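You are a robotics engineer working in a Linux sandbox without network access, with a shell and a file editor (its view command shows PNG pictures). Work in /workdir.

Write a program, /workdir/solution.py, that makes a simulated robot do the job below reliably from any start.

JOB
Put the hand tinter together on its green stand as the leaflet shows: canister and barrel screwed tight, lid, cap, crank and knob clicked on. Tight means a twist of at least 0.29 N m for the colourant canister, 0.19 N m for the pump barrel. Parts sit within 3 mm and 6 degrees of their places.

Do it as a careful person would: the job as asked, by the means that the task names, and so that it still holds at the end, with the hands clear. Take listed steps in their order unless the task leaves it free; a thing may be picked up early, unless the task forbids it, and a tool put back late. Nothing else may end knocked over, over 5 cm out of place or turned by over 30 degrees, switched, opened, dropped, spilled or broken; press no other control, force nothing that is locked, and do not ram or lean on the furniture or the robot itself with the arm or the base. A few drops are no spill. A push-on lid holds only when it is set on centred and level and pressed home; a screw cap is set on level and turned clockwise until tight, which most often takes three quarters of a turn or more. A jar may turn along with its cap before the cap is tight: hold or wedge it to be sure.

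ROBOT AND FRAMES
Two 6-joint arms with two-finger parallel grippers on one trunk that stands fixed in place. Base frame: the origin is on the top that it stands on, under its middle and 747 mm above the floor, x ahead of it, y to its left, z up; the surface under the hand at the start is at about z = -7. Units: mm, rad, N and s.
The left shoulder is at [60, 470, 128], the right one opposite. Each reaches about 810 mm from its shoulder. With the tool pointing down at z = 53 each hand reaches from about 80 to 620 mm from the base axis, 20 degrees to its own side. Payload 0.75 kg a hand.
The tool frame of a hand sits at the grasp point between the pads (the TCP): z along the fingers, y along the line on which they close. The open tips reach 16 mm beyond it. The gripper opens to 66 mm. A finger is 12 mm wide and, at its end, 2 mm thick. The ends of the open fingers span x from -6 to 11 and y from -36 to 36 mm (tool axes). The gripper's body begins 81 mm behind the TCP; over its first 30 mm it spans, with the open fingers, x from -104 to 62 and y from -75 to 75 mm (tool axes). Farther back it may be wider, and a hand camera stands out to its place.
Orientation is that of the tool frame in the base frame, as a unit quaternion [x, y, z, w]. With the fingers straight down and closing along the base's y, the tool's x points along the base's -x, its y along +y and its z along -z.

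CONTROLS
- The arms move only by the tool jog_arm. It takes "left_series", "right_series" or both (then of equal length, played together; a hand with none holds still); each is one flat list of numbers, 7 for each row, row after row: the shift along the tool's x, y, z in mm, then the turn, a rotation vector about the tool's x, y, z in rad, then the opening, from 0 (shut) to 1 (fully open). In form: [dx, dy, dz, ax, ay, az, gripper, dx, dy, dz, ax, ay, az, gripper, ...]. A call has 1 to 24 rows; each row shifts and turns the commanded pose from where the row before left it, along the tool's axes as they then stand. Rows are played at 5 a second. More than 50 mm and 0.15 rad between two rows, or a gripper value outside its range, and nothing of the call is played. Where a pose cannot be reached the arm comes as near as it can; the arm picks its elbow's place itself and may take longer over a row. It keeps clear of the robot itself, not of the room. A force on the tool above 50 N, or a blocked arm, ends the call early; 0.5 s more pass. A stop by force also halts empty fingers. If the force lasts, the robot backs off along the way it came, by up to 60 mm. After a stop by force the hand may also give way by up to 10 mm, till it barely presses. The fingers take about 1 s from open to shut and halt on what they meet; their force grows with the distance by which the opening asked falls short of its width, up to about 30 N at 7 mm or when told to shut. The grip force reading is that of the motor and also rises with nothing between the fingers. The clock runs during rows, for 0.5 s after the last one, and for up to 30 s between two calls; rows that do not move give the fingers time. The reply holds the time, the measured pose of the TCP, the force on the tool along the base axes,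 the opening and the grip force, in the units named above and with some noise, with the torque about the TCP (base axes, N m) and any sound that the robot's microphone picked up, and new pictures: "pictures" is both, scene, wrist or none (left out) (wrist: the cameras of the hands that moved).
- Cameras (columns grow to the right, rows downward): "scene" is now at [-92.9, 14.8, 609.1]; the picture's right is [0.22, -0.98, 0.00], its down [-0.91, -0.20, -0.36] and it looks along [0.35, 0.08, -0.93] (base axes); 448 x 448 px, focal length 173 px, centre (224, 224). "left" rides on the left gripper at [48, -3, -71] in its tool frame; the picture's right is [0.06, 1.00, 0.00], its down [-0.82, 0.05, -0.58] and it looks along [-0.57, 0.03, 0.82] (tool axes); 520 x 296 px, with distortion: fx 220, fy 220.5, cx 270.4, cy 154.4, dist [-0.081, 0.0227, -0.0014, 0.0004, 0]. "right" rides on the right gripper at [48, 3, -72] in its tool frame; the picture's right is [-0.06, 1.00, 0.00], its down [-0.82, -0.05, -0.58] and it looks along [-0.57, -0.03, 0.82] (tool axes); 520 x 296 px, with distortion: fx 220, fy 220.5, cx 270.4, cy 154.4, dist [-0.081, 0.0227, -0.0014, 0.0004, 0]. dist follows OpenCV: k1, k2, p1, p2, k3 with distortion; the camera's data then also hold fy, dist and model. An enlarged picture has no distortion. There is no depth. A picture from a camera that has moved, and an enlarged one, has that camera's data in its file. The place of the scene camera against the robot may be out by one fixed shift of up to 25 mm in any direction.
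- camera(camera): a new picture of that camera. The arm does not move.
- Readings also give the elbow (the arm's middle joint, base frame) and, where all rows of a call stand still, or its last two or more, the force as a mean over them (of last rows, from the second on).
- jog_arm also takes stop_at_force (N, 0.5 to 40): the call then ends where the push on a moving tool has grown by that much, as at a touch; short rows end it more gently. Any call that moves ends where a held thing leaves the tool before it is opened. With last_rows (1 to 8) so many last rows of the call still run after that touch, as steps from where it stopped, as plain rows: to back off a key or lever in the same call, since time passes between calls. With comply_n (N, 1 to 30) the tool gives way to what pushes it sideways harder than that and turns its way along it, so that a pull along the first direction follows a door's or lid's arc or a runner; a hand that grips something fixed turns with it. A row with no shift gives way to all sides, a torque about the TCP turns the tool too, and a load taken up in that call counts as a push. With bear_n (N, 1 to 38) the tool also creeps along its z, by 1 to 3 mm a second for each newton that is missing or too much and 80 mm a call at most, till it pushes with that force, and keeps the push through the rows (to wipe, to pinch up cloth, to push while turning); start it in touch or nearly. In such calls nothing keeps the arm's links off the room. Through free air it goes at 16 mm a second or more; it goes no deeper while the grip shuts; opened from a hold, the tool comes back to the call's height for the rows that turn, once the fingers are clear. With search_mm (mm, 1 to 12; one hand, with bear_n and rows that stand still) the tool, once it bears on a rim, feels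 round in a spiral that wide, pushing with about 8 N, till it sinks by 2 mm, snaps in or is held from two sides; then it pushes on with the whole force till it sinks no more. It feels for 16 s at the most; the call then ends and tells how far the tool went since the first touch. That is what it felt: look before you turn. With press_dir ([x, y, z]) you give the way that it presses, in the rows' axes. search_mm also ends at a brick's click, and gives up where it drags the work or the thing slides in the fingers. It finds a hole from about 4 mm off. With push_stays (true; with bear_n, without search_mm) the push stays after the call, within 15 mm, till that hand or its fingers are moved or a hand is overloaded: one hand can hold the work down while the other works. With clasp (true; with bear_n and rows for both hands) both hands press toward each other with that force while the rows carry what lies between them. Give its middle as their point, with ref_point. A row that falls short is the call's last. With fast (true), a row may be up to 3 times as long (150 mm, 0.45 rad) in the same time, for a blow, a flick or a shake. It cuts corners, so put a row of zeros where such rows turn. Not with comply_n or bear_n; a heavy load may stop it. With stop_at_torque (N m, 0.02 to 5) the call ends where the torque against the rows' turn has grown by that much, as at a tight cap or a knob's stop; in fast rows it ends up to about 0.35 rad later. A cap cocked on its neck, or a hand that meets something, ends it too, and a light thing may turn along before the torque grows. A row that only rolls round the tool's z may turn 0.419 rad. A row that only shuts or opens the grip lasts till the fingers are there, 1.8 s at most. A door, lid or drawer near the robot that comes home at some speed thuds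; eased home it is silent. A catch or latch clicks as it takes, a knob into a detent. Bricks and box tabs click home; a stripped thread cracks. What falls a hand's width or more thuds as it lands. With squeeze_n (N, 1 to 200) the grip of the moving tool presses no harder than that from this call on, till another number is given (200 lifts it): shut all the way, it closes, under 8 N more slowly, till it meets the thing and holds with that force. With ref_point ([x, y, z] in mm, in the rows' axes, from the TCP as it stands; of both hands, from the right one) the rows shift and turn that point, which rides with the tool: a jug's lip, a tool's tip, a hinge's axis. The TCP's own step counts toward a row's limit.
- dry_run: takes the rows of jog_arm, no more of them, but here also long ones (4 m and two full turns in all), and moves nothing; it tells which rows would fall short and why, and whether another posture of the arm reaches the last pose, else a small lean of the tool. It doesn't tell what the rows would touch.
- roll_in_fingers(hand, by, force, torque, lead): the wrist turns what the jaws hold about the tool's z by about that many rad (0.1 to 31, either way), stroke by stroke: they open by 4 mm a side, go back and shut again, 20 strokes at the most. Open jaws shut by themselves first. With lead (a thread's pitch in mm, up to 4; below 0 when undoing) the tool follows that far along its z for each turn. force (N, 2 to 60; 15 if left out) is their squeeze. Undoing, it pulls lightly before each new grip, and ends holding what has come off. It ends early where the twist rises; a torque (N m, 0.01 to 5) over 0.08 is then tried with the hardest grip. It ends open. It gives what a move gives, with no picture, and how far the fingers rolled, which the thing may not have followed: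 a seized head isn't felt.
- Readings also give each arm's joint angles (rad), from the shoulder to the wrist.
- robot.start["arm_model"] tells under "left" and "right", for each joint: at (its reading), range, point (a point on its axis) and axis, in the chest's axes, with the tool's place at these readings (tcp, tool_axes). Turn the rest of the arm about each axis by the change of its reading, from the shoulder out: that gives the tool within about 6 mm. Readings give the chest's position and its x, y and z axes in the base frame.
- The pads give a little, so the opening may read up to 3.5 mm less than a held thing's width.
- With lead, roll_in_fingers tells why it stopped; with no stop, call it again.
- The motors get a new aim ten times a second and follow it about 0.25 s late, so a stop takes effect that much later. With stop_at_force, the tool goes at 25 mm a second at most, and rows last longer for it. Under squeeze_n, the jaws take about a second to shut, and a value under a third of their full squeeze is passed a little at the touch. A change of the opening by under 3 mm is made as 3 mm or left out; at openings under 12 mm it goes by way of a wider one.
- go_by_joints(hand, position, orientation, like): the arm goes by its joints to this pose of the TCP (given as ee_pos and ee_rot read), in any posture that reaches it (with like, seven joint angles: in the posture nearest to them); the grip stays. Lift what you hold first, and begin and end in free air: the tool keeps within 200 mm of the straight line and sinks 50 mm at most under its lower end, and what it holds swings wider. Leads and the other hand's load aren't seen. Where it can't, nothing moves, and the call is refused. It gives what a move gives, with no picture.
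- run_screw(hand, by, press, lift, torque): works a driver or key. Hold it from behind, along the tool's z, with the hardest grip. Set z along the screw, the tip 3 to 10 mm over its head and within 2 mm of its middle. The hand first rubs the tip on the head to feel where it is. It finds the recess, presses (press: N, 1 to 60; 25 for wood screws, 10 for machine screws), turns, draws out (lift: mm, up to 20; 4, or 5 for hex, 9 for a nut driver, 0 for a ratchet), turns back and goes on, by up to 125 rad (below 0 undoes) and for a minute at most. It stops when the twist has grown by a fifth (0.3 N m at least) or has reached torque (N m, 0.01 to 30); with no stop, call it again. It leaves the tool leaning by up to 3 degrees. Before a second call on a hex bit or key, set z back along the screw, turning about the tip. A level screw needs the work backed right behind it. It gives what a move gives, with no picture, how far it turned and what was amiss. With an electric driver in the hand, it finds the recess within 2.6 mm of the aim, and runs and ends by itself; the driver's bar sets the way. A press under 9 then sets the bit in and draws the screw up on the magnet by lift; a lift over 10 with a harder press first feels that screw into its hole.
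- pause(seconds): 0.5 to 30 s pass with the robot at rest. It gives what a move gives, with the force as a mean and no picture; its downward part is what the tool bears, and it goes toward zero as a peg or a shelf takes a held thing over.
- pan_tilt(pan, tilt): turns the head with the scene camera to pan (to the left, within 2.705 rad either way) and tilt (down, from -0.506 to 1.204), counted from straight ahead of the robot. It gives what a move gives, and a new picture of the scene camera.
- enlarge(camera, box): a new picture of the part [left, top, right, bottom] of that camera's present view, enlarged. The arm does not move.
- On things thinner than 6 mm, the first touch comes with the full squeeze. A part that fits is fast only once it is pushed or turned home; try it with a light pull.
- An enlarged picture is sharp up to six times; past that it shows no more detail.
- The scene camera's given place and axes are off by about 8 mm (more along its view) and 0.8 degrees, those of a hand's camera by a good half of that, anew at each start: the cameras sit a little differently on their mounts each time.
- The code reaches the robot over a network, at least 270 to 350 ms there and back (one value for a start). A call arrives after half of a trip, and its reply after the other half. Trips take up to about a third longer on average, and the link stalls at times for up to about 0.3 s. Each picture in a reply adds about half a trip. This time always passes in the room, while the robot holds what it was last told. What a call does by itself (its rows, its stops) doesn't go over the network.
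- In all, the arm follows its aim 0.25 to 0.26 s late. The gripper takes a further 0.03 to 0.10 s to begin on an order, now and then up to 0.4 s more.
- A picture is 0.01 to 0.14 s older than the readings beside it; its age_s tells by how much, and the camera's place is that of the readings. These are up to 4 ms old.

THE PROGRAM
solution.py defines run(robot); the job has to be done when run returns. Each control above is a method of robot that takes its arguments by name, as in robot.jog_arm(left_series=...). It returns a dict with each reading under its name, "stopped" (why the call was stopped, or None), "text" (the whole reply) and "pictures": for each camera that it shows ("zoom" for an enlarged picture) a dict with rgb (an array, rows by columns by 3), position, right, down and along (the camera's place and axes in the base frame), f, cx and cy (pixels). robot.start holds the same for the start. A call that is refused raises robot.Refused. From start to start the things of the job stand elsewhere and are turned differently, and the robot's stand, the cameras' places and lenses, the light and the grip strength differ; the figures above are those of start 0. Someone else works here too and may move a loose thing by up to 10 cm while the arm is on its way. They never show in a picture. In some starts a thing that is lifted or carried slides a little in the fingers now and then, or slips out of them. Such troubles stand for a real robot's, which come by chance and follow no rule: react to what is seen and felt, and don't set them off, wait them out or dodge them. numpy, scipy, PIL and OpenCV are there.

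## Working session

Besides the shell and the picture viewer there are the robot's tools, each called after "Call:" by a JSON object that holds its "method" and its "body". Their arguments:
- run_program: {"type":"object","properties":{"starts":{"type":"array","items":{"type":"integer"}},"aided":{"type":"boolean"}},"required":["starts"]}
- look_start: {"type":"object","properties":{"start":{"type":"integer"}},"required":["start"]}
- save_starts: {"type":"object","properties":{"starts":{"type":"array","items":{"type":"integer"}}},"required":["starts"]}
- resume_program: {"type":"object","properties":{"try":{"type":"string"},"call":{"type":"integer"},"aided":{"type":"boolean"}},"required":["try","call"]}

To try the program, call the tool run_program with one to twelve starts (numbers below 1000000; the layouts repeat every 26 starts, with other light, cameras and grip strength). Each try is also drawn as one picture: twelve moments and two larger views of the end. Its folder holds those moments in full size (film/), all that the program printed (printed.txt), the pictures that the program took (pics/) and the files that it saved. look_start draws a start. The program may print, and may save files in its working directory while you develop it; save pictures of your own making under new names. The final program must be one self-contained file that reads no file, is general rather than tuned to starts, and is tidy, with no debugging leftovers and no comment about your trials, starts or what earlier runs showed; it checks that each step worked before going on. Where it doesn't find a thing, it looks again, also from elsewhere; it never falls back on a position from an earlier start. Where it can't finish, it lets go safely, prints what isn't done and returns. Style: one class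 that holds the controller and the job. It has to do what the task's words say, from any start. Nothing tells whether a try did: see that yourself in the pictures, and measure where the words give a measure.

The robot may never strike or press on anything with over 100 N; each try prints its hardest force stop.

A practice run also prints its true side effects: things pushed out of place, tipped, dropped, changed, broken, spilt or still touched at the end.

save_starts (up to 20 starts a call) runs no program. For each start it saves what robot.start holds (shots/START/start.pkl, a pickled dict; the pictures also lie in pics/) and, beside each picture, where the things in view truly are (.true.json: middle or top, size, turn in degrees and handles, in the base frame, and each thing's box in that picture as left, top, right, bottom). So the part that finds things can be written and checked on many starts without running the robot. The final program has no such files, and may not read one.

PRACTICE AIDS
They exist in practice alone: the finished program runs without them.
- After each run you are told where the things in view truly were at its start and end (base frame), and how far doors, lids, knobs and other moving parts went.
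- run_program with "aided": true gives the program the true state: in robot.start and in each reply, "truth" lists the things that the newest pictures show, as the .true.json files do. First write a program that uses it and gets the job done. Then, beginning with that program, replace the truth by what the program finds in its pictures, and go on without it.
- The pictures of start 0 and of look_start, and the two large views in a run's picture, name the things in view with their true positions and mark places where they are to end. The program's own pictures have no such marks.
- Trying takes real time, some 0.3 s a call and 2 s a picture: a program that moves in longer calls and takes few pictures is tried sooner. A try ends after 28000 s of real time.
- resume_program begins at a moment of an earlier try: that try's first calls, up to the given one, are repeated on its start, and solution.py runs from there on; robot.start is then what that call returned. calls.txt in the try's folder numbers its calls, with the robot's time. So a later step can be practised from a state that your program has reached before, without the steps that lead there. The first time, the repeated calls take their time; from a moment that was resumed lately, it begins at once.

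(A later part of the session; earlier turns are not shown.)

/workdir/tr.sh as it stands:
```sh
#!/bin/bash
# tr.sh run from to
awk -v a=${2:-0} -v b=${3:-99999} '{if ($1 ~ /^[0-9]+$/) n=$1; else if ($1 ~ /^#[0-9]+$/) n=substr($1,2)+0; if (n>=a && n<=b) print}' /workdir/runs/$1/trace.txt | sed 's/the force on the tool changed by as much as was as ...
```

Call:
{"method": "run_program", "body": {"starts": [104,79,80,81,82,83,84,85,86,87,88,89], "aided": true}}

```text
start 104: the program ran to its end; ended at 1485 s after 844 calls; force stops 0; side effects: none; picture: runs/051_start104/film.png
truly, at the start (base frame, mm): canister seal middle [108.0, 219.0, -3.0], turned 175.0 degrees; stirring paddle middle [330.0, 59.0, 53.0], turned -94.0 degrees; pump plunger middle [326.0, -6.0, 50.0], turned -94.0 degrees; dose collar middle [431.0, 124.0, 0.0], turned -102.0 degrees; colourant canister middle [74.0, 133.0, 21.0], turned 30.0 degrees; canister lid middle [403.0, 389.0, 1.0], turned -79.0 degrees; stirring crank middle [167.0, 375.0, 1.0], turned -125.0 degrees; pump barrel middle [218.0, -85.0, 10.0], turned -91.0 degrees; barrel cap middle [145.0, 1.0, 1.0], turned 88.0 degrees; plunger knob middle [315.0, 148.0, 6.0], turned 84.0 degrees; leaflet middle [544.0, -561.0, 125.0], turned -94.0 degrees; teal t-shirt middle [323.0, -337.0, 24.0], its own corners (two of the hem, then the upper outer ends) [[244.0, -337.0, -6.0], [316.0, -333.0, -6.0], [366.0, -439.0, -6.0], [273.0, -257.0, -6.0]], the middle of its top edge [405.0, -365.0, -3.0], 20% lying open; leaflet middle [600.0, 272.0, 125.0], turned -95.0 degrees
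truly, at the end (base frame, mm): stirring paddle middle [243.0, 259.0, 144.0], turned -93.0 degrees; pump plunger middle [237.0, 175.0, 144.0], turned -127.0 degrees; dose collar middle [238.0, 174.0, 176.0], turned -121.0 degrees; colourant canister middle [243.0, 260.0, 123.0], turned 38.0 degrees; canister lid middle [243.0, 260.0, 178.0], turned -111.0 degrees; stirring crank middle [242.0, 244.0, 203.0], turned -93.0 degrees; pump barrel middle [237.0, 175.0, 110.0], turned 87.0 degrees; barrel cap middle [237.0, 175.0, 160.0], turned 131.0 degrees; plunger knob middle [237.0, 175.0, 200.0], turned 95.0 degrees; teal t-shirt middle [323.0, -337.0, 24.0], its own corners (two of the hem, then the upper outer ends) [[244.0, -337.0, -6.0], [316.0, -333.0, -6.0], [366.0, -439.0, -6.0], [273.0, -257.0, -6.0]], the middle of its top edge [405.0, -365.0, -3.0], 20% lying open; leaflet middle [544.0, -561.0, 125.0], turned -94.0 degrees
todo 0

start 79: the program ran to its end; ended at 1583 s after 885 calls; force stops 0; side effects: none; picture: runs/051_start79/film.png
truly, at the start (base frame, mm): canister seal middle [215.0, -12.0, -1.0], turned -115.0 degrees; stirring paddle middle [278.0, -32.0, 55.0], turned -92.0 degrees; pump plunger middle [276.0, -97.0, 52.0], turned -92.0 degrees; dose collar middle [87.0, -14.0, 2.0], turned -140.0 degrees; colourant canister middle [29.0, 147.0, 23.0], turned 32.0 degrees; canister lid middle [317.0, 224.0, 3.0], turned -56.0 degrees; stirring crank middle [284.0, 417.0, 4.0], turned -166.0 degrees; pump barrel middle [201.0, -214.0, 12.0], turned -28.0 degrees; barrel cap middle [4.0, -204.0, 3.0], turned -88.0 degrees; plunger knob middle [240.0, 260.0, 8.0], turned 140.0 degrees; leaflet middle [566.0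, 14.0, 128.0], turned -92.0 degrees; teal t-shirt middle [282.0, -428.0, 27.0], its own corners (two of the hem, then the upper outer ends) [[203.0, -430.0, -4.0], [275.0, -423.0, -4.0], [327.0, -528.0, -4.0], [230.0, -349.0, -4.0]], the middle of its top edge [365.0, -453.0, 0.0], 20% lying open
truly, at the end (base frame, mm): stirring paddle middle [185.0, 167.0, 146.0], turned -91.0 degrees; pump plunger middle [182.0, 82.0, 146.0], turned -28.0 degrees; dose collar middle [182.0, 82.0, 178.0], turned 160.0 degrees; colourant canister middle [185.0, 167.0, 125.0], turned 26.0 degrees; canister lid middle [185.0, 167.0, 181.0], turned -58.0 degrees; stirring crank middle [185.0, 151.0, 205.0], turned -93.0 degrees; pump barrel middle [182.0, 82.0, 113.0], turned -18.0 degrees; barrel cap middle [182.0, 82.0, 163.0], turned -120.0 degrees; plunger knob middle [182.0, 81.0, 202.0], turned 168.0 degrees; teal t-shirt middle [282.0, -428.0, 27.0], its own corners (two of the hem, then the upper outer ends) [[203.0, -430.0, -4.0], [275.0, -423.0, -4.0], [327.0, -528.0, -4.0], [230.0, -349.0, -4.0]], the middle of its top edge [365.0, -453.0, 0.0], 20% lying open; leaflet middle [510.0, -646.0, 128.0], turned -92.0 degrees
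todo 0

start 80: the program ran to its end; ended at 1647 s after 970 calls; force stops 0; side effects: none; picture: runs/051_start80/film.png
truly, at the start (base frame, mm): canister seal middle [50.0, 167.0, -1.0], turned -43.0 degrees; stirring paddle middle [311.0, -15.0, 56.0], turned -85.0 degrees; pump valve middle [311.0, 130.0, 7.0], turned -164.0 degrees; pump plunger middle [316.0, -80.0, 52.0], turned -85.0 degrees; dose collar middle [209.0, -8.0, 2.0], turned 0.0 degrees; colourant canister middle [389.0, 286.0, 23.0], turned 170.0 degrees; canister lid middle [93.0, 336.0, 4.0], turned 68.0 degrees; stirring crank middle [206.0, 360.0, 4.0], turned -82.0 degrees; pump barrel middle [410.0, -138.0, 12.0], turned 117.0 degrees; barrel cap middle [264.0, 286.0, 4.0], turned 163.0 degrees; plunger knob middle [133.0, 15.0, 8.0], turned 133.0 degrees; teal t-shirt middle [362.0, -408.0, 27.0], its own corners (two of the hem, then the upper outer ends) [[283.0, -419.0, -3.0], [354.0, -404.0, -3.0], [419.0, -502.0, -4.0], [301.0, -336.0, -4.0]], the middle of its top edge [447.0, -423.0, 0.0], 20% lying open; leaflet middle [614.0, -597.0, 128.0], turned -85.0 degrees
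truly, at the end (base frame, mm): stirring paddle middle [195.0, 171.0, 147.0], turned -85.0 degrees; pump valve middle [202.0, 86.0, 78.0], turned 154.0 degrees; pump plunger middle [202.0, 86.0, 146.0], turned -1.0 degrees; dose collar middle [202.0, 86.0, 178.0], turned -25.0 degrees; colourant canister middle [195.0, 171.0, 126.0], turned -178.0 degrees; canister lid middle [195.0, 171.0, 181.0], turned 36.0 degrees; stirring crank middle [197.0, 155.0, 206.0], turned -85.0 degrees; pump barrel middle [202.0, 86.0, 113.0], turned -43.0 degrees; barrel cap middle [202.0, 86.0, 163.0], turned -176.0 degrees; plunger knob middle [202.0, 85.0, 202.0], turned 108.0 degrees; teal t-shirt middle [362.0, -408.0, 27.0], its own corners (two of the hem, then the upper outer ends) [[283.0, -419.0, -3.0], [354.0, -404.0, -3.0], [419.0, -502.0, -4.0], [301.0, -336.0, -4.0]], the middle of its top edge [447.0, -423.0, 0.0], 20% lying open
todo 0

start 81: the program ran to its end; ended at 2537 s after 826 calls; force stops 1, the hardest at 70 N; side effects: none; picture: runs/051_start81/film.png
truly, at the start (base frame, mm): canister seal middle [360.0, 109.0, 0.0], turned -55.0 degrees; stirring paddle middle [327.0, -46.0, 56.0], turned -93.0 degrees; pump plunger middle [324.0, -111.0, 53.0], turned -93.0 degrees; dose collar middle [68.0, 46.0, 3.0], turned 13.0 degrees; colourant canister middle [204.0, 269.0, 24.0], turned -118.0 degrees; canister lid middle [376.0, 211.0, 4.0], turned -134.0 degrees; stirring crank middle [93.0, 152.0, 5.0], turned 17.0 degrees; pump barrel middle [43.0, -146.0, 13.0], turned -52.0 degrees; barrel cap middle [407.0, -24.0, 4.0], turned 159.0 degrees; plunger knob middle [411.0, -151.0, 9.0], turned -59.0 degrees; leaflet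 middle [593.0, 105.0, 128.0], turned -81.0 degrees; teal t-shirt middle [327.0, -442.0, 28.0], its own corners (two of the hem, then the upper outer ends) [[248.0, -443.0, -3.0], [320.0, -437.0, -3.0], [372.0, -542.0, -3.0], [276.0, -363.0, -3.0]], the middle of its top edge [410.0, -468.0, 1.0], 20% lying open
truly, at the end (base frame, mm): canister seal middle [360.0, 109.0, 0.0], turned -55.0 degrees; stirring paddle middle [327.0, -46.0, 56.0], turned -93.0 degrees; pump valve middle [140.0, 94.0, 8.0], turned -151.0 degrees; pump plunger middle [323.0, -111.0, 53.0], turned -86.0 degrees; dose collar middle [68.0, 46.0, 3.0], turned 13.0 degrees; colourant canister middle [204.0, 269.0, 24.0], turned -118.0 degrees; canister lid middle [376.0, 211.0, 4.0], turned -134.0 degrees; stirring crank middle [93.0, 152.0, 5.0], turned 17.0 degrees; pump barrel middle [43.0, -146.0, 13.0], turned -52.0 degrees; barrel cap middle [407.0, -24.0, 4.0], turned 159.0 degrees; plunger knob middle [411.0, -151.0, 9.0], turned -59.0 degrees; teal t-shirt middle [327.0, -442.0, 28.0], its own corners (two of the hem, then the upper outer ends) [[248.0, -443.0, -3.0], [320.0, -437.0, -3.0], [372.0, -542.0, -3.0], [276.0, -363.0, -3.0]], the middle of its top edge [410.0, -468.0, 1.0], 20% lying open; leaflet middle [553.0, -661.0, 128.0], turned -93.0 degrees
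todo 11

start 82: the program ran to its end; ended at 1608 s after 925 calls; force stops 0; side effects: none; picture: runs/051_start82/film.png
truly, at the start (base frame, mm): canister seal middle [16.0, 180.0, -1.0], turned 164.0 degrees; stirring paddle middle [300.0, 12.0, 56.0], turned -76.0 degrees; pump valve middle [279.0, 130.0, 7.0], turned 98.0 degrees; pump plunger middle [315.0, -51.0, 52.0], turned -76.0 degrees; dose collar middle [81.0, 157.0, 2.0], turned -14.0 degrees; colourant canister middle [233.0, 297.0, 23.0], turned 21.0 degrees; canister lid middle [309.0, 210.0, 4.0], turned 29.0 degrees; stirring crank middle [226.0, 393.0, 4.0], turned -62.0 degrees; pump barrel middle [104.0, -248.0, 12.0], turned 127.0 degrees; barrel cap middle [400.0, 43.0, 4.0], turned 92.0 degrees; plunger knob middle [409.0, -59.0, 8.0], turned 167.0 degrees; teal t-shirt middle [412.0, -368.0, 27.0], its own corners (two of the hem, then the upper outer ends) [[336.0, -391.0, -3.0], [404.0, -366.0, -3.0], [483.0, -452.0, -4.0], [340.0, -306.0, -4.0]], the middle of its top edge [498.0, -370.0, 0.0], 20% lying open; leaflet middle [690.0, -515.0, 128.0], turned -76.0 degrees; leaflet middle [552.0, 176.0, 128.0], turned -75.0 degrees
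truly, at the end (base frame, mm): stirring paddle middle [156.0, 177.0, 147.0], turned -77.0 degrees; pump valve middle [176.0, 95.0, 78.0], turned 81.0 degrees; pump plunger middle [176.0, 95.0, 146.0], turned -16.0 degrees; dose collar middle [177.0, 95.0, 178.0], turned -165.0 degrees; colourant canister middle [156.0, 178.0, 126.0], turned 25.0 degrees; canister lid middle [156.0, 178.0, 181.0], turned 29.0 degrees; stirring crank middle [159.0, 162.0, 206.0], turned -77.0 degrees; pump barrel middle [176.0, 95.0, 113.0], turned -107.0 degrees; barrel cap middle [176.0, 95.0, 163.0], turned 28.0 degrees; plunger knob middle [176.0, 94.0, 203.0], turned 107.0 degrees; teal t-shirt middle [412.0, -368.0, 27.0], its own corners (two of the hem, then the upper outer ends) [[336.0, -391.0, -3.0], [404.0, -366.0, -3.0], [483.0, -452.0, -4.0], [340.0, -306.0, -4.0]], the middle of its top edge [498.0, -370.0, 0.0], 20% lying open
todo 0

start 83: the program ran to its end; ended at 1800 s after 1084 calls; force stops 0; side effects: none; picture: runs/051_start83/film.png
truly, at the start (base frame, mm): canister seal middle [146.0, 361.0, 1.0], turned -84.0 degrees; stirring paddle middle [312.0, 16.0, 57.0], turned -76.0 degrees; pump valve middle [52.0, 72.0, 9.0], turned -5.0 degrees; pump plunger middle [328.0, -47.0, 54.0], turned -76.0 degrees; dose collar middle [424.0, -175.0, 4.0], turned 47.0 degrees; colourant canister middle [275.0, 461.0, 25.0], turned 55.0 degrees; canister lid middle [315.0, 144.0, 5.0], turned -112.0 degrees; stirring crank middle [290.0, 334.0, 6.0], turned -104.0 degrees; pump barrel middle [441.0, 25.0, 14.0], turned -118.0 degrees; barrel cap middle [19.0, 163.0, 5.0], turned -18.0 degrees; plunger knob middle [223.0, -12.0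, 10.0], turned 92.0 degrees; leaflet middle [523.0, 342.0, 129.0], turned -80.0 degrees; teal t-shirt middle [427.0, -362.0, 29.0], its own corners (two of the hem, then the upper outer ends) [[352.0, -387.0, -2.0], [419.0, -360.0, -2.0], [499.0, -446.0, -2.0], [355.0, -302.0, -2.0]], the middle of its top edge [514.0, -364.0, 2.0], 20% lying open
truly, at the end (base frame, mm): stirring paddle middle [167.0, 180.0, 148.0], turned -77.0 degrees; pump plunger middle [188.0, 98.0, 148.0], turned -33.0 degrees; dose collar middle [188.0, 97.0, 180.0], turned -14.0 degrees; colourant canister middle [167.0, 181.0, 127.0], turned 78.0 degrees; canister lid middle [167.0, 181.0, 182.0], turned -160.0 degrees; stirring crank middle [170.0, 165.0, 207.0], turned -78.0 degrees; pump barrel middle [188.0, 98.0, 114.0], turned 125.0 degrees; barrel cap middle [188.0, 98.0, 164.0], turned 11.0 degrees; plunger knob middle [188.0, 98.0, 204.0], turned 76.0 degrees; teal t-shirt middle [427.0, -362.0, 29.0], its own corners (two of the hem, then the upper outer ends) [[352.0, -387.0, -2.0], [419.0, -360.0, -2.0], [499.0, -446.0, -2.0], [355.0, -302.0, -2.0]], the middle of its top edge [514.0, -364.0, 2.0], 20% lying open; leaflet middle [523.0, 342.0, 129.0], turned -80.0 degrees
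todo 0

start 84: the program ran to its end; ended at 1585 s after 906 calls; force stops 0; side effects: none; picture: runs/051_start84/film.png
truly, at the start (base frame, mm): canister seal middle [378.0, 391.0, -6.0], turned -45.0 degrees; stirring paddle middle [334.0, 81.0, 51.0], turned -105.0 degrees; pump plunger middle [317.0, 18.0, 47.0], turned -105.0 degrees; dose collar middle [163.0, 30.0, -3.0], turned 167.0 degrees; colourant canister middle [404.0, 262.0, 18.0], turned -68.0 degrees; canister lid middle [363.0, 517.0, -1.0], turned -118.0 degrees; stirring crank middle [222.0, 451.0, -1.0], turned -8.0 degrees; pump barrel middle [96.0, 130.0, 7.0], turned -86.0 degrees; barrel cap middle [223.0, 333.0, -1.0], turned 132.0 degrees; plunger knob middle [382.0, 158.0, 3.0], turned -139.0 degrees; leaflet middle [427.0, -568.0, 123.0], turned -105.0 degrees; teal t-shirt middle [252.0, -307.0, 22.0], its own corners (two of the hem, then the upper outer ends) [[174.0, -291.0, -8.0], [246.0, -301.0, -9.0], [275.0, -414.0, -9.0], [218.0, -218.0, -9.0]], the middle of its top edge [327.0, -349.0, -5.0], 20% lying open
truly, at the end (base frame, mm): canister seal middle [286.0, 295.0, 64.0], turned -45.0 degrees; stirring paddle middle [286.0, 294.0, 142.0], turned -101.0 degrees; pump plunger middle [265.0, 213.0, 141.0], turned -135.0 degrees; dose collar middle [265.0, 212.0, 173.0], turned -132.0 degrees; colourant canister middle [286.0, 295.0, 121.0], turned 11.0 degrees; canister lid middle [286.0, 295.0, 176.0], turned 169.0 degrees; stirring crank middle [282.0, 279.0, 201.0], turned -103.0 degrees; pump barrel middle [265.0, 213.0, 108.0], turned 130.0 degrees; barrel cap middle [265.0, 213.0, 158.0], turned 148.0 degrees; plunger knob middle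 [265.0, 213.0, 197.0], turned -124.0 degrees; leaflet middle [427.0, -568.0, 123.0], turned -105.0 degrees; teal t-shirt middle [252.0, -307.0, 22.0], its own corners (two of the hem, then the upper outer ends) [[174.0, -291.0, -8.0], [246.0, -301.0, -9.0], [275.0, -414.0, -9.0], [218.0, -218.0, -9.0]], the middle of its top edge [327.0, -349.0, -5.0], 20% lying open
todo 0

start 85: the program ran to its end; ended at 1436 s after 820 calls; force stops 0; side effects: none; picture: runs/051_start85/film.png
truly, at the start (base frame, mm): canister seal middle [280.0, 365.0, -3.0], turned 78.0 degrees; stirring paddle middle [362.0, 74.0, 53.0], turned -84.0 degrees; pump valve middle [106.0, 241.0, 5.0], turned -113.0 degrees; pump plunger middle [368.0, 9.0, 50.0], turned -84.0 degrees; dose collar middle [106.0, -116.0, 0.0], turned 92.0 degrees; colourant canister middle [266.0, 508.0, 21.0], turned 175.0 degrees; canister lid middle [42.0, 306.0, 1.0], turned 112.0 degrees; stirring crank middle [362.0, 276.0, 1.0], turned 140.0 degrees; pump barrel middle [226.0, 18.0, 10.0], turned -142.0 degrees; barrel cap middle [165.0, -81.0, 1.0], turned -136.0 degrees; plunger knob middle [427.0, 105.0, 6.0], turned 60.0 degrees; teal t-shirt middle [418.0, -318.0, 24.0], its own corners (two of the hem, then the upper outer ends) [[340.0, -330.0, -6.0], [411.0, -315.0, -6.0], [477.0, -411.0, -6.0], [356.0, -247.0, -6.0]], the middle of its top edge [504.0, -332.0, -2.0], 20% lying open; leaflet middle [673.0, -503.0, 125.0], turned -84.0 degrees; leaflet middle [622.0, 286.0, 125.0], turned -87.0 degrees
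truly, at the end (base frame, mm): canister seal middle [244.0, 258.0, 67.0], turned 125.0 degrees; stirring paddle middle [243.0, 258.0, 144.0], turned -85.0 degrees; pump plunger middle [251.0, 174.0, 144.0], turned -93.0 degrees; dose collar middle [252.0, 174.0, 176.0], turned 67.0 degrees; colourant canister middle [243.0, 258.0, 123.0], turned 103.0 degrees; canister lid middle [243.0, 258.0, 178.0], turned 158.0 degrees; stirring crank middle [245.0, 243.0, 203.0], turned -84.0 degrees; pump barrel middle [252.0, 174.0, 110.0], turned -174.0 degrees; barrel cap middle [252.0, 174.0, 160.0], turned -102.0 degrees; plunger knob middle [251.0, 174.0, 200.0], turned 81.0 degrees; teal t-shirt middle [418.0, -318.0, 24.0], its own corners (two of the hem, then the upper outer ends) [[340.0, -330.0, -6.0], [411.0, -315.0, -6.0], [477.0, -411.0, -6.0], [356.0, -247.0, -6.0]], the middle of its top edge [504.0, -332.0, -2.0], 20% lying open
todo 0

start 86: the program ran to its end; ended at 1355 s after 792 calls; force stops 0; side effects: none; picture: runs/051_start86/film.png
truly, at the start (base frame, mm): canister seal middle [123.0, 132.0, -4.0], turned 170.0 degrees; stirring paddle middle [339.0, -43.0, 52.0], turned -95.0 degrees; pump plunger middle [333.0, -108.0, 49.0], turned -95.0 degrees; dose collar middle [270.0, -232.0, -1.0], turned 83.0 degrees; colourant canister middle [62.0, 271.0, 20.0], turned 39.0 degrees; canister lid middle [304.0, 306.0, 0.0], turned 134.0 degrees; stirring crank middle [351.0, 93.0, 1.0], turned 53.0 degrees; pump barrel middle [122.0, -37.0, 9.0], turned -106.0 degrees; barrel cap middle [420.0, 148.0, 0.0], turned 25.0 degrees; plunger knob middle [373.0, 23.0, 5.0], turned 120.0 degrees; leaflet middle [601.0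, 96.0, 124.0], turned -108.0 degrees; teal t-shirt middle [323.0, -439.0, 24.0], its own corners (two of the hem, then the upper outer ends) [[244.0, -437.0, -7.0], [316.0, -434.0, -7.0], [364.0, -541.0, -7.0], [275.0, -357.0, -7.0]], the middle of its top edge [404.0, -468.0, -3.0], 20% lying open
truly, at the end (base frame, mm): stirring paddle middle [256.0, 160.0, 143.0], turned -95.0 degrees; pump plunger middle [249.0, 75.0, 143.0], turned -55.0 degrees; dose collar middle [249.0, 75.0, 175.0], turned 139.0 degrees; colourant canister middle [256.0, 160.0, 122.0], turned 93.0 degrees; canister lid middle [256.0, 160.0, 177.0], turned 70.0 degrees; stirring crank middle [254.0, 145.0, 202.0], turned -96.0 degrees; pump barrel middle [249.0, 75.0, 109.0], turned 24.0 degrees; barrel cap middle [249.0, 75.0, 159.0], turned 20.0 degrees; plunger knob middle [249.0, 75.0, 199.0], turned 86.0 degrees; teal t-shirt middle [323.0, -439.0, 24.0], its own corners (two of the hem, then the upper outer ends) [[244.0, -437.0, -7.0], [316.0, -434.0, -7.0], [364.0, -541.0, -7.0], [275.0, -357.0, -7.0]], the middle of its top edge [404.0, -468.0, -3.0], 20% lying open; leaflet middle [540.0, -667.0, 124.0], turned -95.0 degrees
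todo 0

start 87: the program ran to its end; ended at 1378 s after 805 calls; force stops 0; side effects: none; picture: runs/051_start87/film.png
truly, at the start (base frame, mm): canister seal middle [367.0, 266.0, -5.0], turned 7.0 degrees; stirring paddle middle [352.0, -5.0, 52.0], turned -92.0 degrees; pump valve middle [404.0, 202.0, 3.0], turned 74.0 degrees; pump plunger middle [350.0, -70.0, 48.0], turned -92.0 degrees; dose collar middle [76.0, -70.0, -2.0], turned -143.0 degrees; colourant canister middle [107.0, 180.0, 19.0], turned 91.0 degrees; canister lid middle [142.0, 308.0, 0.0], turned -145.0 degrees; stirring crank middle [348.0, 159.0, 0.0], turned -154.0 degrees; pump barrel middle [438.0, -118.0, 8.0], turned 105.0 degrees; barrel cap middle [257.0, -195.0, 0.0], turned 94.0 degrees; plunger knob middle [422.0, 47.0, 4.0], turned -147.0 degrees; teal t-shirt middle [359.0, -401.0, 23.0], its own corners (two of the hem, then the upper outer ends) [[279.0, -404.0, -7.0], [352.0, -397.0, -8.0], [405.0, -501.0, -8.0], [306.0, -323.0, -8.0]], the middle of its top edge [442.0, -426.0, -4.0], 20% lying open; leaflet middle [588.0, -617.0, 124.0], turned -92.0 degrees; leaflet middle [622.0, 65.0, 124.0], turned -91.0 degrees
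truly, at the end (base frame, mm): canister seal middle [258.0, 192.0, 65.0], turned 7.0 degrees; stirring paddle middle [257.0, 192.0, 143.0], turned -92.0 degrees; pump valve middle [255.0, 107.0, 74.0], turned 26.0 degrees; pump plunger middle [255.0, 107.0, 142.0], turned -2.0 degrees; dose collar middle [255.0, 107.0, 174.0], turned -147.0 degrees; colourant canister middle [257.0, 193.0, 122.0], turned 48.0 degrees; canister lid middle [257.0, 193.0, 177.0], turned -88.0 degrees; stirring crank middle [256.0, 177.0, 202.0], turned -94.0 degrees; pump barrel middle [255.0, 108.0, 109.0], turned -152.0 degrees; barrel cap middle [255.0, 108.0, 159.0], turned 166.0 degrees; plunger knob middle [256.0, 107.0, 198.0], turned 166.0 degrees; teal t-shirt middle [359.0, -401.0, 23.0], its own corners (two of the hem, then the upper outer ends) [[279.0, -404.0, -7.0], [352.0, -397.0, -8.0], [405.0, -501.0, -8.0], [306.0, -323.0, -8.0]], the middle of its top edge [442.0, -426.0, -4.0], 20% lying open; leaflet middle [588.0, -617.0, 124.0], turned -92.0 degrees
todo 0

start 88: the program ran to its end; ended at 1695 s after 1027 calls; force stops 0; side effects: none; picture: runs/051_start88/film.png
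truly, at the start (base frame, mm): canister seal middle [157.0, 67.0, -3.0], turned 17.0 degrees; stirring paddle middle [371.0, -5.0, 54.0], turned -91.0 degrees; pump valve middle [514.0, -37.0, 5.0], turned -67.0 degrees; pump plunger middle [370.0, -70.0, 50.0], turned -91.0 degrees; dose collar middle [466.0, 7.0, 0.0], turned -105.0 degrees; colourant canister middle [313.0, 314.0, 21.0], turned 137.0 degrees; canister lid middle [430.0, 250.0, 2.0], turned -5.0 degrees; stirring crank middle [382.0, 493.0, 2.0], turned 146.0 degrees; pump barrel middle [96.0, -25.0, 10.0], turned -114.0 degrees; barrel cap middle [144.0, 232.0, 2.0], turned -7.0 degrees; plunger knob middle [236.0, -99.0, 6.0], turned -4.0 degrees; leaflet middle [637.0, 243.0, 126.0], turned -86.0 degrees; teal t-shirt middle [385.0, -401.0, 25.0], its own corners (two of the hem, then the upper outer ends) [[306.0, -404.0, -5.0], [378.0, -396.0, -6.0], [433.0, -499.0, -6.0], [331.0, -323.0, -6.0]], the middle of its top edge [468.0, -424.0, -2.0], 20% lying open
truly, at the end (base frame, mm): stirring paddle middle [273.0, 191.0, 145.0], turned -91.0 degrees; pump plunger middle [272.0, 106.0, 144.0], turned -89.0 degrees; dose collar middle [272.0, 106.0, 176.0], turned -121.0 degrees; colourant canister middle [273.0, 191.0, 124.0], turned 51.0 degrees; canister lid middle [273.0, 191.0, 179.0], turned -5.0 degrees; stirring crank middle [273.0, 176.0, 204.0], turned -91.0 degrees; pump barrel middle [272.0, 106.0, 111.0], turned -134.0 degrees; barrel cap middle [272.0, 106.0, 161.0], turned 40.0 degrees; plunger knob middle [272.0, 106.0, 200.0], turned -19.0 degrees; teal t-shirt middle [385.0, -401.0, 25.0], its own corners (two of the hem, then the upper outer ends) [[306.0, -404.0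, -5.0], [378.0, -396.0, -6.0], [433.0, -499.0, -6.0], [331.0, -323.0, -6.0]], the middle of its top edge [468.0, -424.0, -2.0], 20% lying open
todo 0

start 89: the program ran to its end; ended at 1314 s after 786 calls; force stops 0; side effects: none; picture: runs/051_start89/film.png
truly, at the start (base frame, mm): canister seal middle [398.0, 290.0, 3.0], turned 154.0 degrees; stirring paddle middle [363.0, -26.0, 59.0], turned -96.0 degrees; pump valve middle [373.0, 38.0, 11.0], turned 70.0 degrees; pump plunger middle [356.0, -91.0, 56.0], turned -96.0 degrees; dose collar middle [452.0, 141.0, 6.0], turned -110.0 degrees; colourant canister middle [181.0, 23.0, 27.0], turned 103.0 degrees; canister lid middle [340.0, 452.0, 7.0], turned 115.0 degrees; stirring crank middle [195.0, 375.0, 8.0], turned 119.0 degrees; pump barrel middle [251.0, -110.0, 16.0], turned -128.0 degrees; barrel cap middle [204.0, 289.0, 7.0], turned -21.0 degrees; plunger knob middle [388.0, 172.0, 12.0], turned -139.0 degrees; teal t-shirt middle [338.0, -422.0, 31.0], its own corners (two of the hem, then the upper outer ends) [[259.0, -418.0, 0.0], [331.0, -417.0, 0.0], [376.0, -525.0, 0.0], [292.0, -339.0, 0.0]], the middle of its top edge [419.0, -453.0, 4.0], 20% lying open; leaflet middle [550.0, -655.0, 131.0], turned -96.0 degrees
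truly, at the end (base frame, mm): canister seal middle [284.0, 179.0, 73.0], turned 143.0 degrees; stirring paddle middle [284.0, 178.0, 150.0], turned -98.0 degrees; pump valve middle [276.0, 94.0, 82.0], turned -152.0 degrees; pump plunger middle [275.0, 93.0, 150.0], turned -59.0 degrees; dose collar middle [275.0, 94.0, 182.0], turned -144.0 degrees; colourant canister middle [284.0, 178.0, 129.0], turned 34.0 degrees; canister lid middle [284.0, 178.0, 184.0], turned 108.0 degrees; stirring crank middle [283.0, 163.0, 209.0], turned -96.0 degrees; pump barrel middle [275.0, 94.0, 116.0], turned -14.0 degrees; barrel cap middle [275.0, 94.0, 166.0], turned -12.0 degrees; plunger knob middle [275.0, 93.0, 206.0], turned -129.0 degrees; teal t-shirt middle [338.0, -422.0, 31.0], its own corners (two of the hem, then the upper outer ends) [[259.0, -418.0, 0.0], [331.0, -417.0, 0.0], [376.0, -525.0, 0.0], [292.0, -339.0, 0.0]], the middle of its top edge [419.0, -453.0, 4.0], 20% lying open; leaflet middle [550.0, -655.0, 131.0], turned -96.0 degrees
todo 0
```

```bash
cd /workdir && ./tr.sh 051_start81 | head -80; ls runs/051_start81 | head -50
```

```text
 12 t7 room [([635.0, 143.0], 0.61), ([569.0, -705.0], 0.52)]
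 52 t126 cal left 6 [-0.2 -1.1 0.7 -0.8 -3.6 -2.1] [ 1.2 -7.9 12.3] stand [253.5 96.6 -23.5] 87.3
 52 t126 room [([660.0, 79.0], 0.62), ([566.0, -728.0], 0.42)]
 96 t248 cal right 16 [-0.6 -0. 0.5 -3.5 -0.7 0.3] [ -0.3 2.8 -21.7] stand [256.5 100.3 -4.4] 84.6
 96 t248 room [([640.0, 99.0], 0.61), ([552.0, -738.0], 0.54)]
 96 t248 survey scene {'seal': 0.73, 'canister': None, 'paddle': 0.65, 'lid': 0.83, 'crank': 0.66, 'valve': 0.82, 'barrel': 0.77, 'plunger': None, 'cap': 0.69, 'collar': 1.01, 'knob': 0.72}
 96 t248 STEP seal 327s
 96 t248 plan NONE
 101 t295 look seal r0.88 moved [ 1.1 18.2 -1.6] tilt 90 sunk -0.9
 101 t295 plan right via [ 210. -120.] z1.0 -37.2 0.8s
 108 t312 look seal r0.59 moved [ 0.4 -11.5 -13.5] tilt 0 sunk 0.7
 108 t312 plan right via [420. 60.] z1.0 -8.6 0.7s
 #111 the force on the tool passed its limit at 70 N (the readings F [-2.9, -5.0, 5.6] Tz -0.51 w 52.1 
seal: the hand met something
 113 t319 STEP seal 376s
 121 t337 survey left {'seal': 0.61}
 121 t337 look seal r0.61 moved [ 2.8 -96.8 14.2] tilt 90 sunk -0.1
 126 t347 survey left {'seal': None, 'cap': None}
 126 t347 look seal LOST
 126 t347 search seal
 134 t357 survey scene {'seal': 0.71, 'canister': None, 'paddle': 0.64, 'lid': 0.83, 'crank': 0.67, 'valve': 0.82, 'barrel': 0.78, 'plunger': None, 'cap': 0.72, 'collar': 1.0, 'knob': 0.71}
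 134 t357 plan NONE
 138 t401 survey left {'lid': None, 'seal': 0.64}
 138 t401 look seal r0.64 moved [ 6. 117.5 -0.9] tilt 90 sunk -0.1
 138 t401 plan NONE
 142 t415 survey left {'seal': 0.58}
 142 t415 look seal r0.58 moved [ -16.7 -114.8 -14.7] tilt 0 sunk 0.2
 148 t423 survey left {'seal': 0.62}
 148 t423 look seal r0.62 moved [ 5.2 -59.8 15. ] tilt 90 sunk 0.2
 148 t423 plan NONE
seal: no hand can get at it
 149 t428 STEP seal 495s
 149 t428 search seal
 157 t436 survey scene {'seal': 0.71, 'canister': 0.65, 'paddle': 0.65, 'lid': 0.83, 'crank': 0.67, 'valve': 0.84, 'barrel': 0.77, 'plunger': None, 'cap': 0.72, 'collar': 1.01, 'knob': 0.71}
 157 t436 plan NONE
 161 t477 look seal r0.56 moved [ -4. 1.1 -15.6] tilt 0 sunk 0.2
 166 t483 survey left {'seal': None}
 166 t483 look seal LOST
 166 t483 search seal
 174 t493 survey scene {'seal': 0.7, 'canister': 0.55, 'paddle': 0.63, 'lid': 0.84, 'crank': 0.67, 'valve': 0.85, 'barrel': 0.76, 'plunger': None, 'cap': 0.72, 'collar': 1.0, 'knob': 0.71}
 174 t493 plan NONE
 178 t533 look seal r0.59 moved [ 2.8 6.1 -0.6] tilt 90 sunk 0.2
 178 t533 plan NONE
seal: no hand can get at it
 179 t537 STEP seal 642s
 179 t537 search seal
 186 t542 survey scene {'seal': None, 'canister': None, 'paddle': 0.64, 'lid': 0.83, 'crank': 0.66, 'valve': 0.84, 'barrel': 0.78, 'plunger': None, 'cap': 0.72, 'collar': 0.98, 'knob': 0.71}
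 201 t542 survey scene {'seal': None, 'canister': None, 'paddle': 0.63, 'lid': 0.87, 'crank': 0.66, 'valve': 0.85, 'barrel': 0.76, 'plunger': 0.79, 'cap': 0.71, 'collar': 0.94, 'knob': 0.73}
 204 t618 survey left {'seal': 0.96}
 209 t624 survey left {'seal': None}
 209 t624 look seal LOST
 209 t624 search seal
 217 t635 survey scene {'seal': 0.57, 'canister': 0.61, 'paddle': 0.65, 'lid': 0.83, 'crank': 0.67, 'valve': 0.84, 'barrel': 0.8, 'plunger': None, 'cap': 0.72, 'collar': 1.0, 'knob': 0.7}
 217 t635 plan NONE
 220 t673 survey left {'seal': 0.74}
 220 t673 look seal r0.74 moved [ 181. -125.4 -14.4] tilt 0 sunk 0.6
 226 t685 survey left {'seal': None}
 226 t685 look seal LOST
 226 t685 search seal
 234 t695 survey scene {'seal': 0.55, 'canister': 0.65, 'paddle': 0.65, 'lid': 0.83, 'crank': 0.67, 'valve': 0.84, 'barrel': 0.78, 'plunger': None, 'cap': 0.69, 'collar': 1.02, 'knob': 0.71}
 234 t695 plan NONE
 238 t736 survey left {'seal': None}
 238 t736 look seal LOST
 238 t736 search seal
 246 t745 survey scene {'seal': None, 'canister': 0.64, 'paddle': 0.65, 'lid': 0.83, 'crank': 0.66, 'valve': 0.83, 'barrel': 0.78, 'plunger': None, 'cap': 0.72, 'collar': 0.99, 'knob': 0.71}
 261 t745 survey scene {'seal': None, 'canister': None, 'paddle': 0.64, 'lid': 0.87, 'crank': 0.66, 'valve': 0.84, 'barrel': 0.77, 'plunger': 0.79, 'cap': 0.71, 'collar': 0.95, 'knob': 0.73}
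 265 t824 survey left {'seal': 0.65}
 265 t824 plan left direct -36.6 0.5s
 271 t838 survey left {'seal': None}
 271 t838 look seal LOST
 271 t838 search seal
 279 t847 survey scene {'seal': None, 'canister': 0.66, 'paddle': 0.65, 'lid': 0.83, 'crank': 0.66, 'valve': 0.85, 'barrel': 0.78, 'plunger': None, 'cap': 0.71, 'collar': 1.0, 'knob': 0.71}
 294 t847 survey scene {'seal': None, 'canister': None, 'paddle': 0.63, 'lid': 0.86, 'crank': 0.66, 'valve': 0.85, 'barrel': 0.75, 'plunger': 0.79, 'cap': 0.71, 'collar': 0.94, 'knob': 0.73}
 297 t922 survey left {'seal': 0.71}
 297 t922 plan left direct -19.5 0.3s
 303 t935 survey left {'seal': None}
 303 t935 look seal LOST
 303 t935 search seal
 313 t952 survey scene {'seal': None, 'canister': None, 'paddle': 0.64, 'lid': 0.83, 'crank': 0.66, 'valve': 0.84, 'barrel': 0.78, 'plunger': None, 'cap': 0.72, 'collar': 1.01, 'knob': 0.71}
 328 t952 survey scene {'seal': None, 'canister': None, 'paddle': 0.64, 'lid': 0.87, 'crank': 0.67, 'valve': 0.85, 'barrel': 0.75, 'plunger': 0.81, 'cap': 0.71, 'collar': 0.94, 'knob': 0.73}
calls.txt
film
film.png
log.pkl
pics
printed.txt
solution.py
states.pkl
trace.txt
v0096_survey.jpg
v0101_look.jpg
v0108_look.jpg
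v0121_look.jpg
v0121_survey.jpg
v0126_look.jpg
v0126_survey.jpg
v0134_survey.jpg
v0138_look.jpg
v0138_survey.jpg
v0142_look.jpg
v0142_survey.jpg
v0148_look.jpg
v0148_survey.jpg
v0157_survey.jpg
v0161_look.jpg
v0166_look.jpg
v0166_survey.jpg
v0174_survey.jpg
v0178_look.jpg
v0186_survey.jpg
v0201_survey.jpg
v0204_survey.jpg
v0209_look.jpg
v0209_survey.jpg
v0217_survey.jpg
v0220_look.jpg
v0220_survey.jpg
v0226_look.jpg
v0226_survey.jpg
v0234_survey.jpg
v0238_look.jpg
v0238_survey.jpg
v0246_survey.jpg
v0261_survey.jpg
v0265_survey.jpg
v0271_look.jpg
v0271_survey.jpg
v0279_survey.jpg
v0294_survey.jpg
v0297_survey.jpg
```

```bash
cd /workdir && wc -l parts/*
```

```text
   184 parts/a_geometry.py
   116 parts/b_models.py
   137 parts/c_vision.py
   252 parts/d_search.py
   137 parts/e_arm.py
   319 parts/f_control.py
   267 parts/g_seeing.py
   560 parts/h_job.py
  1972 total
```

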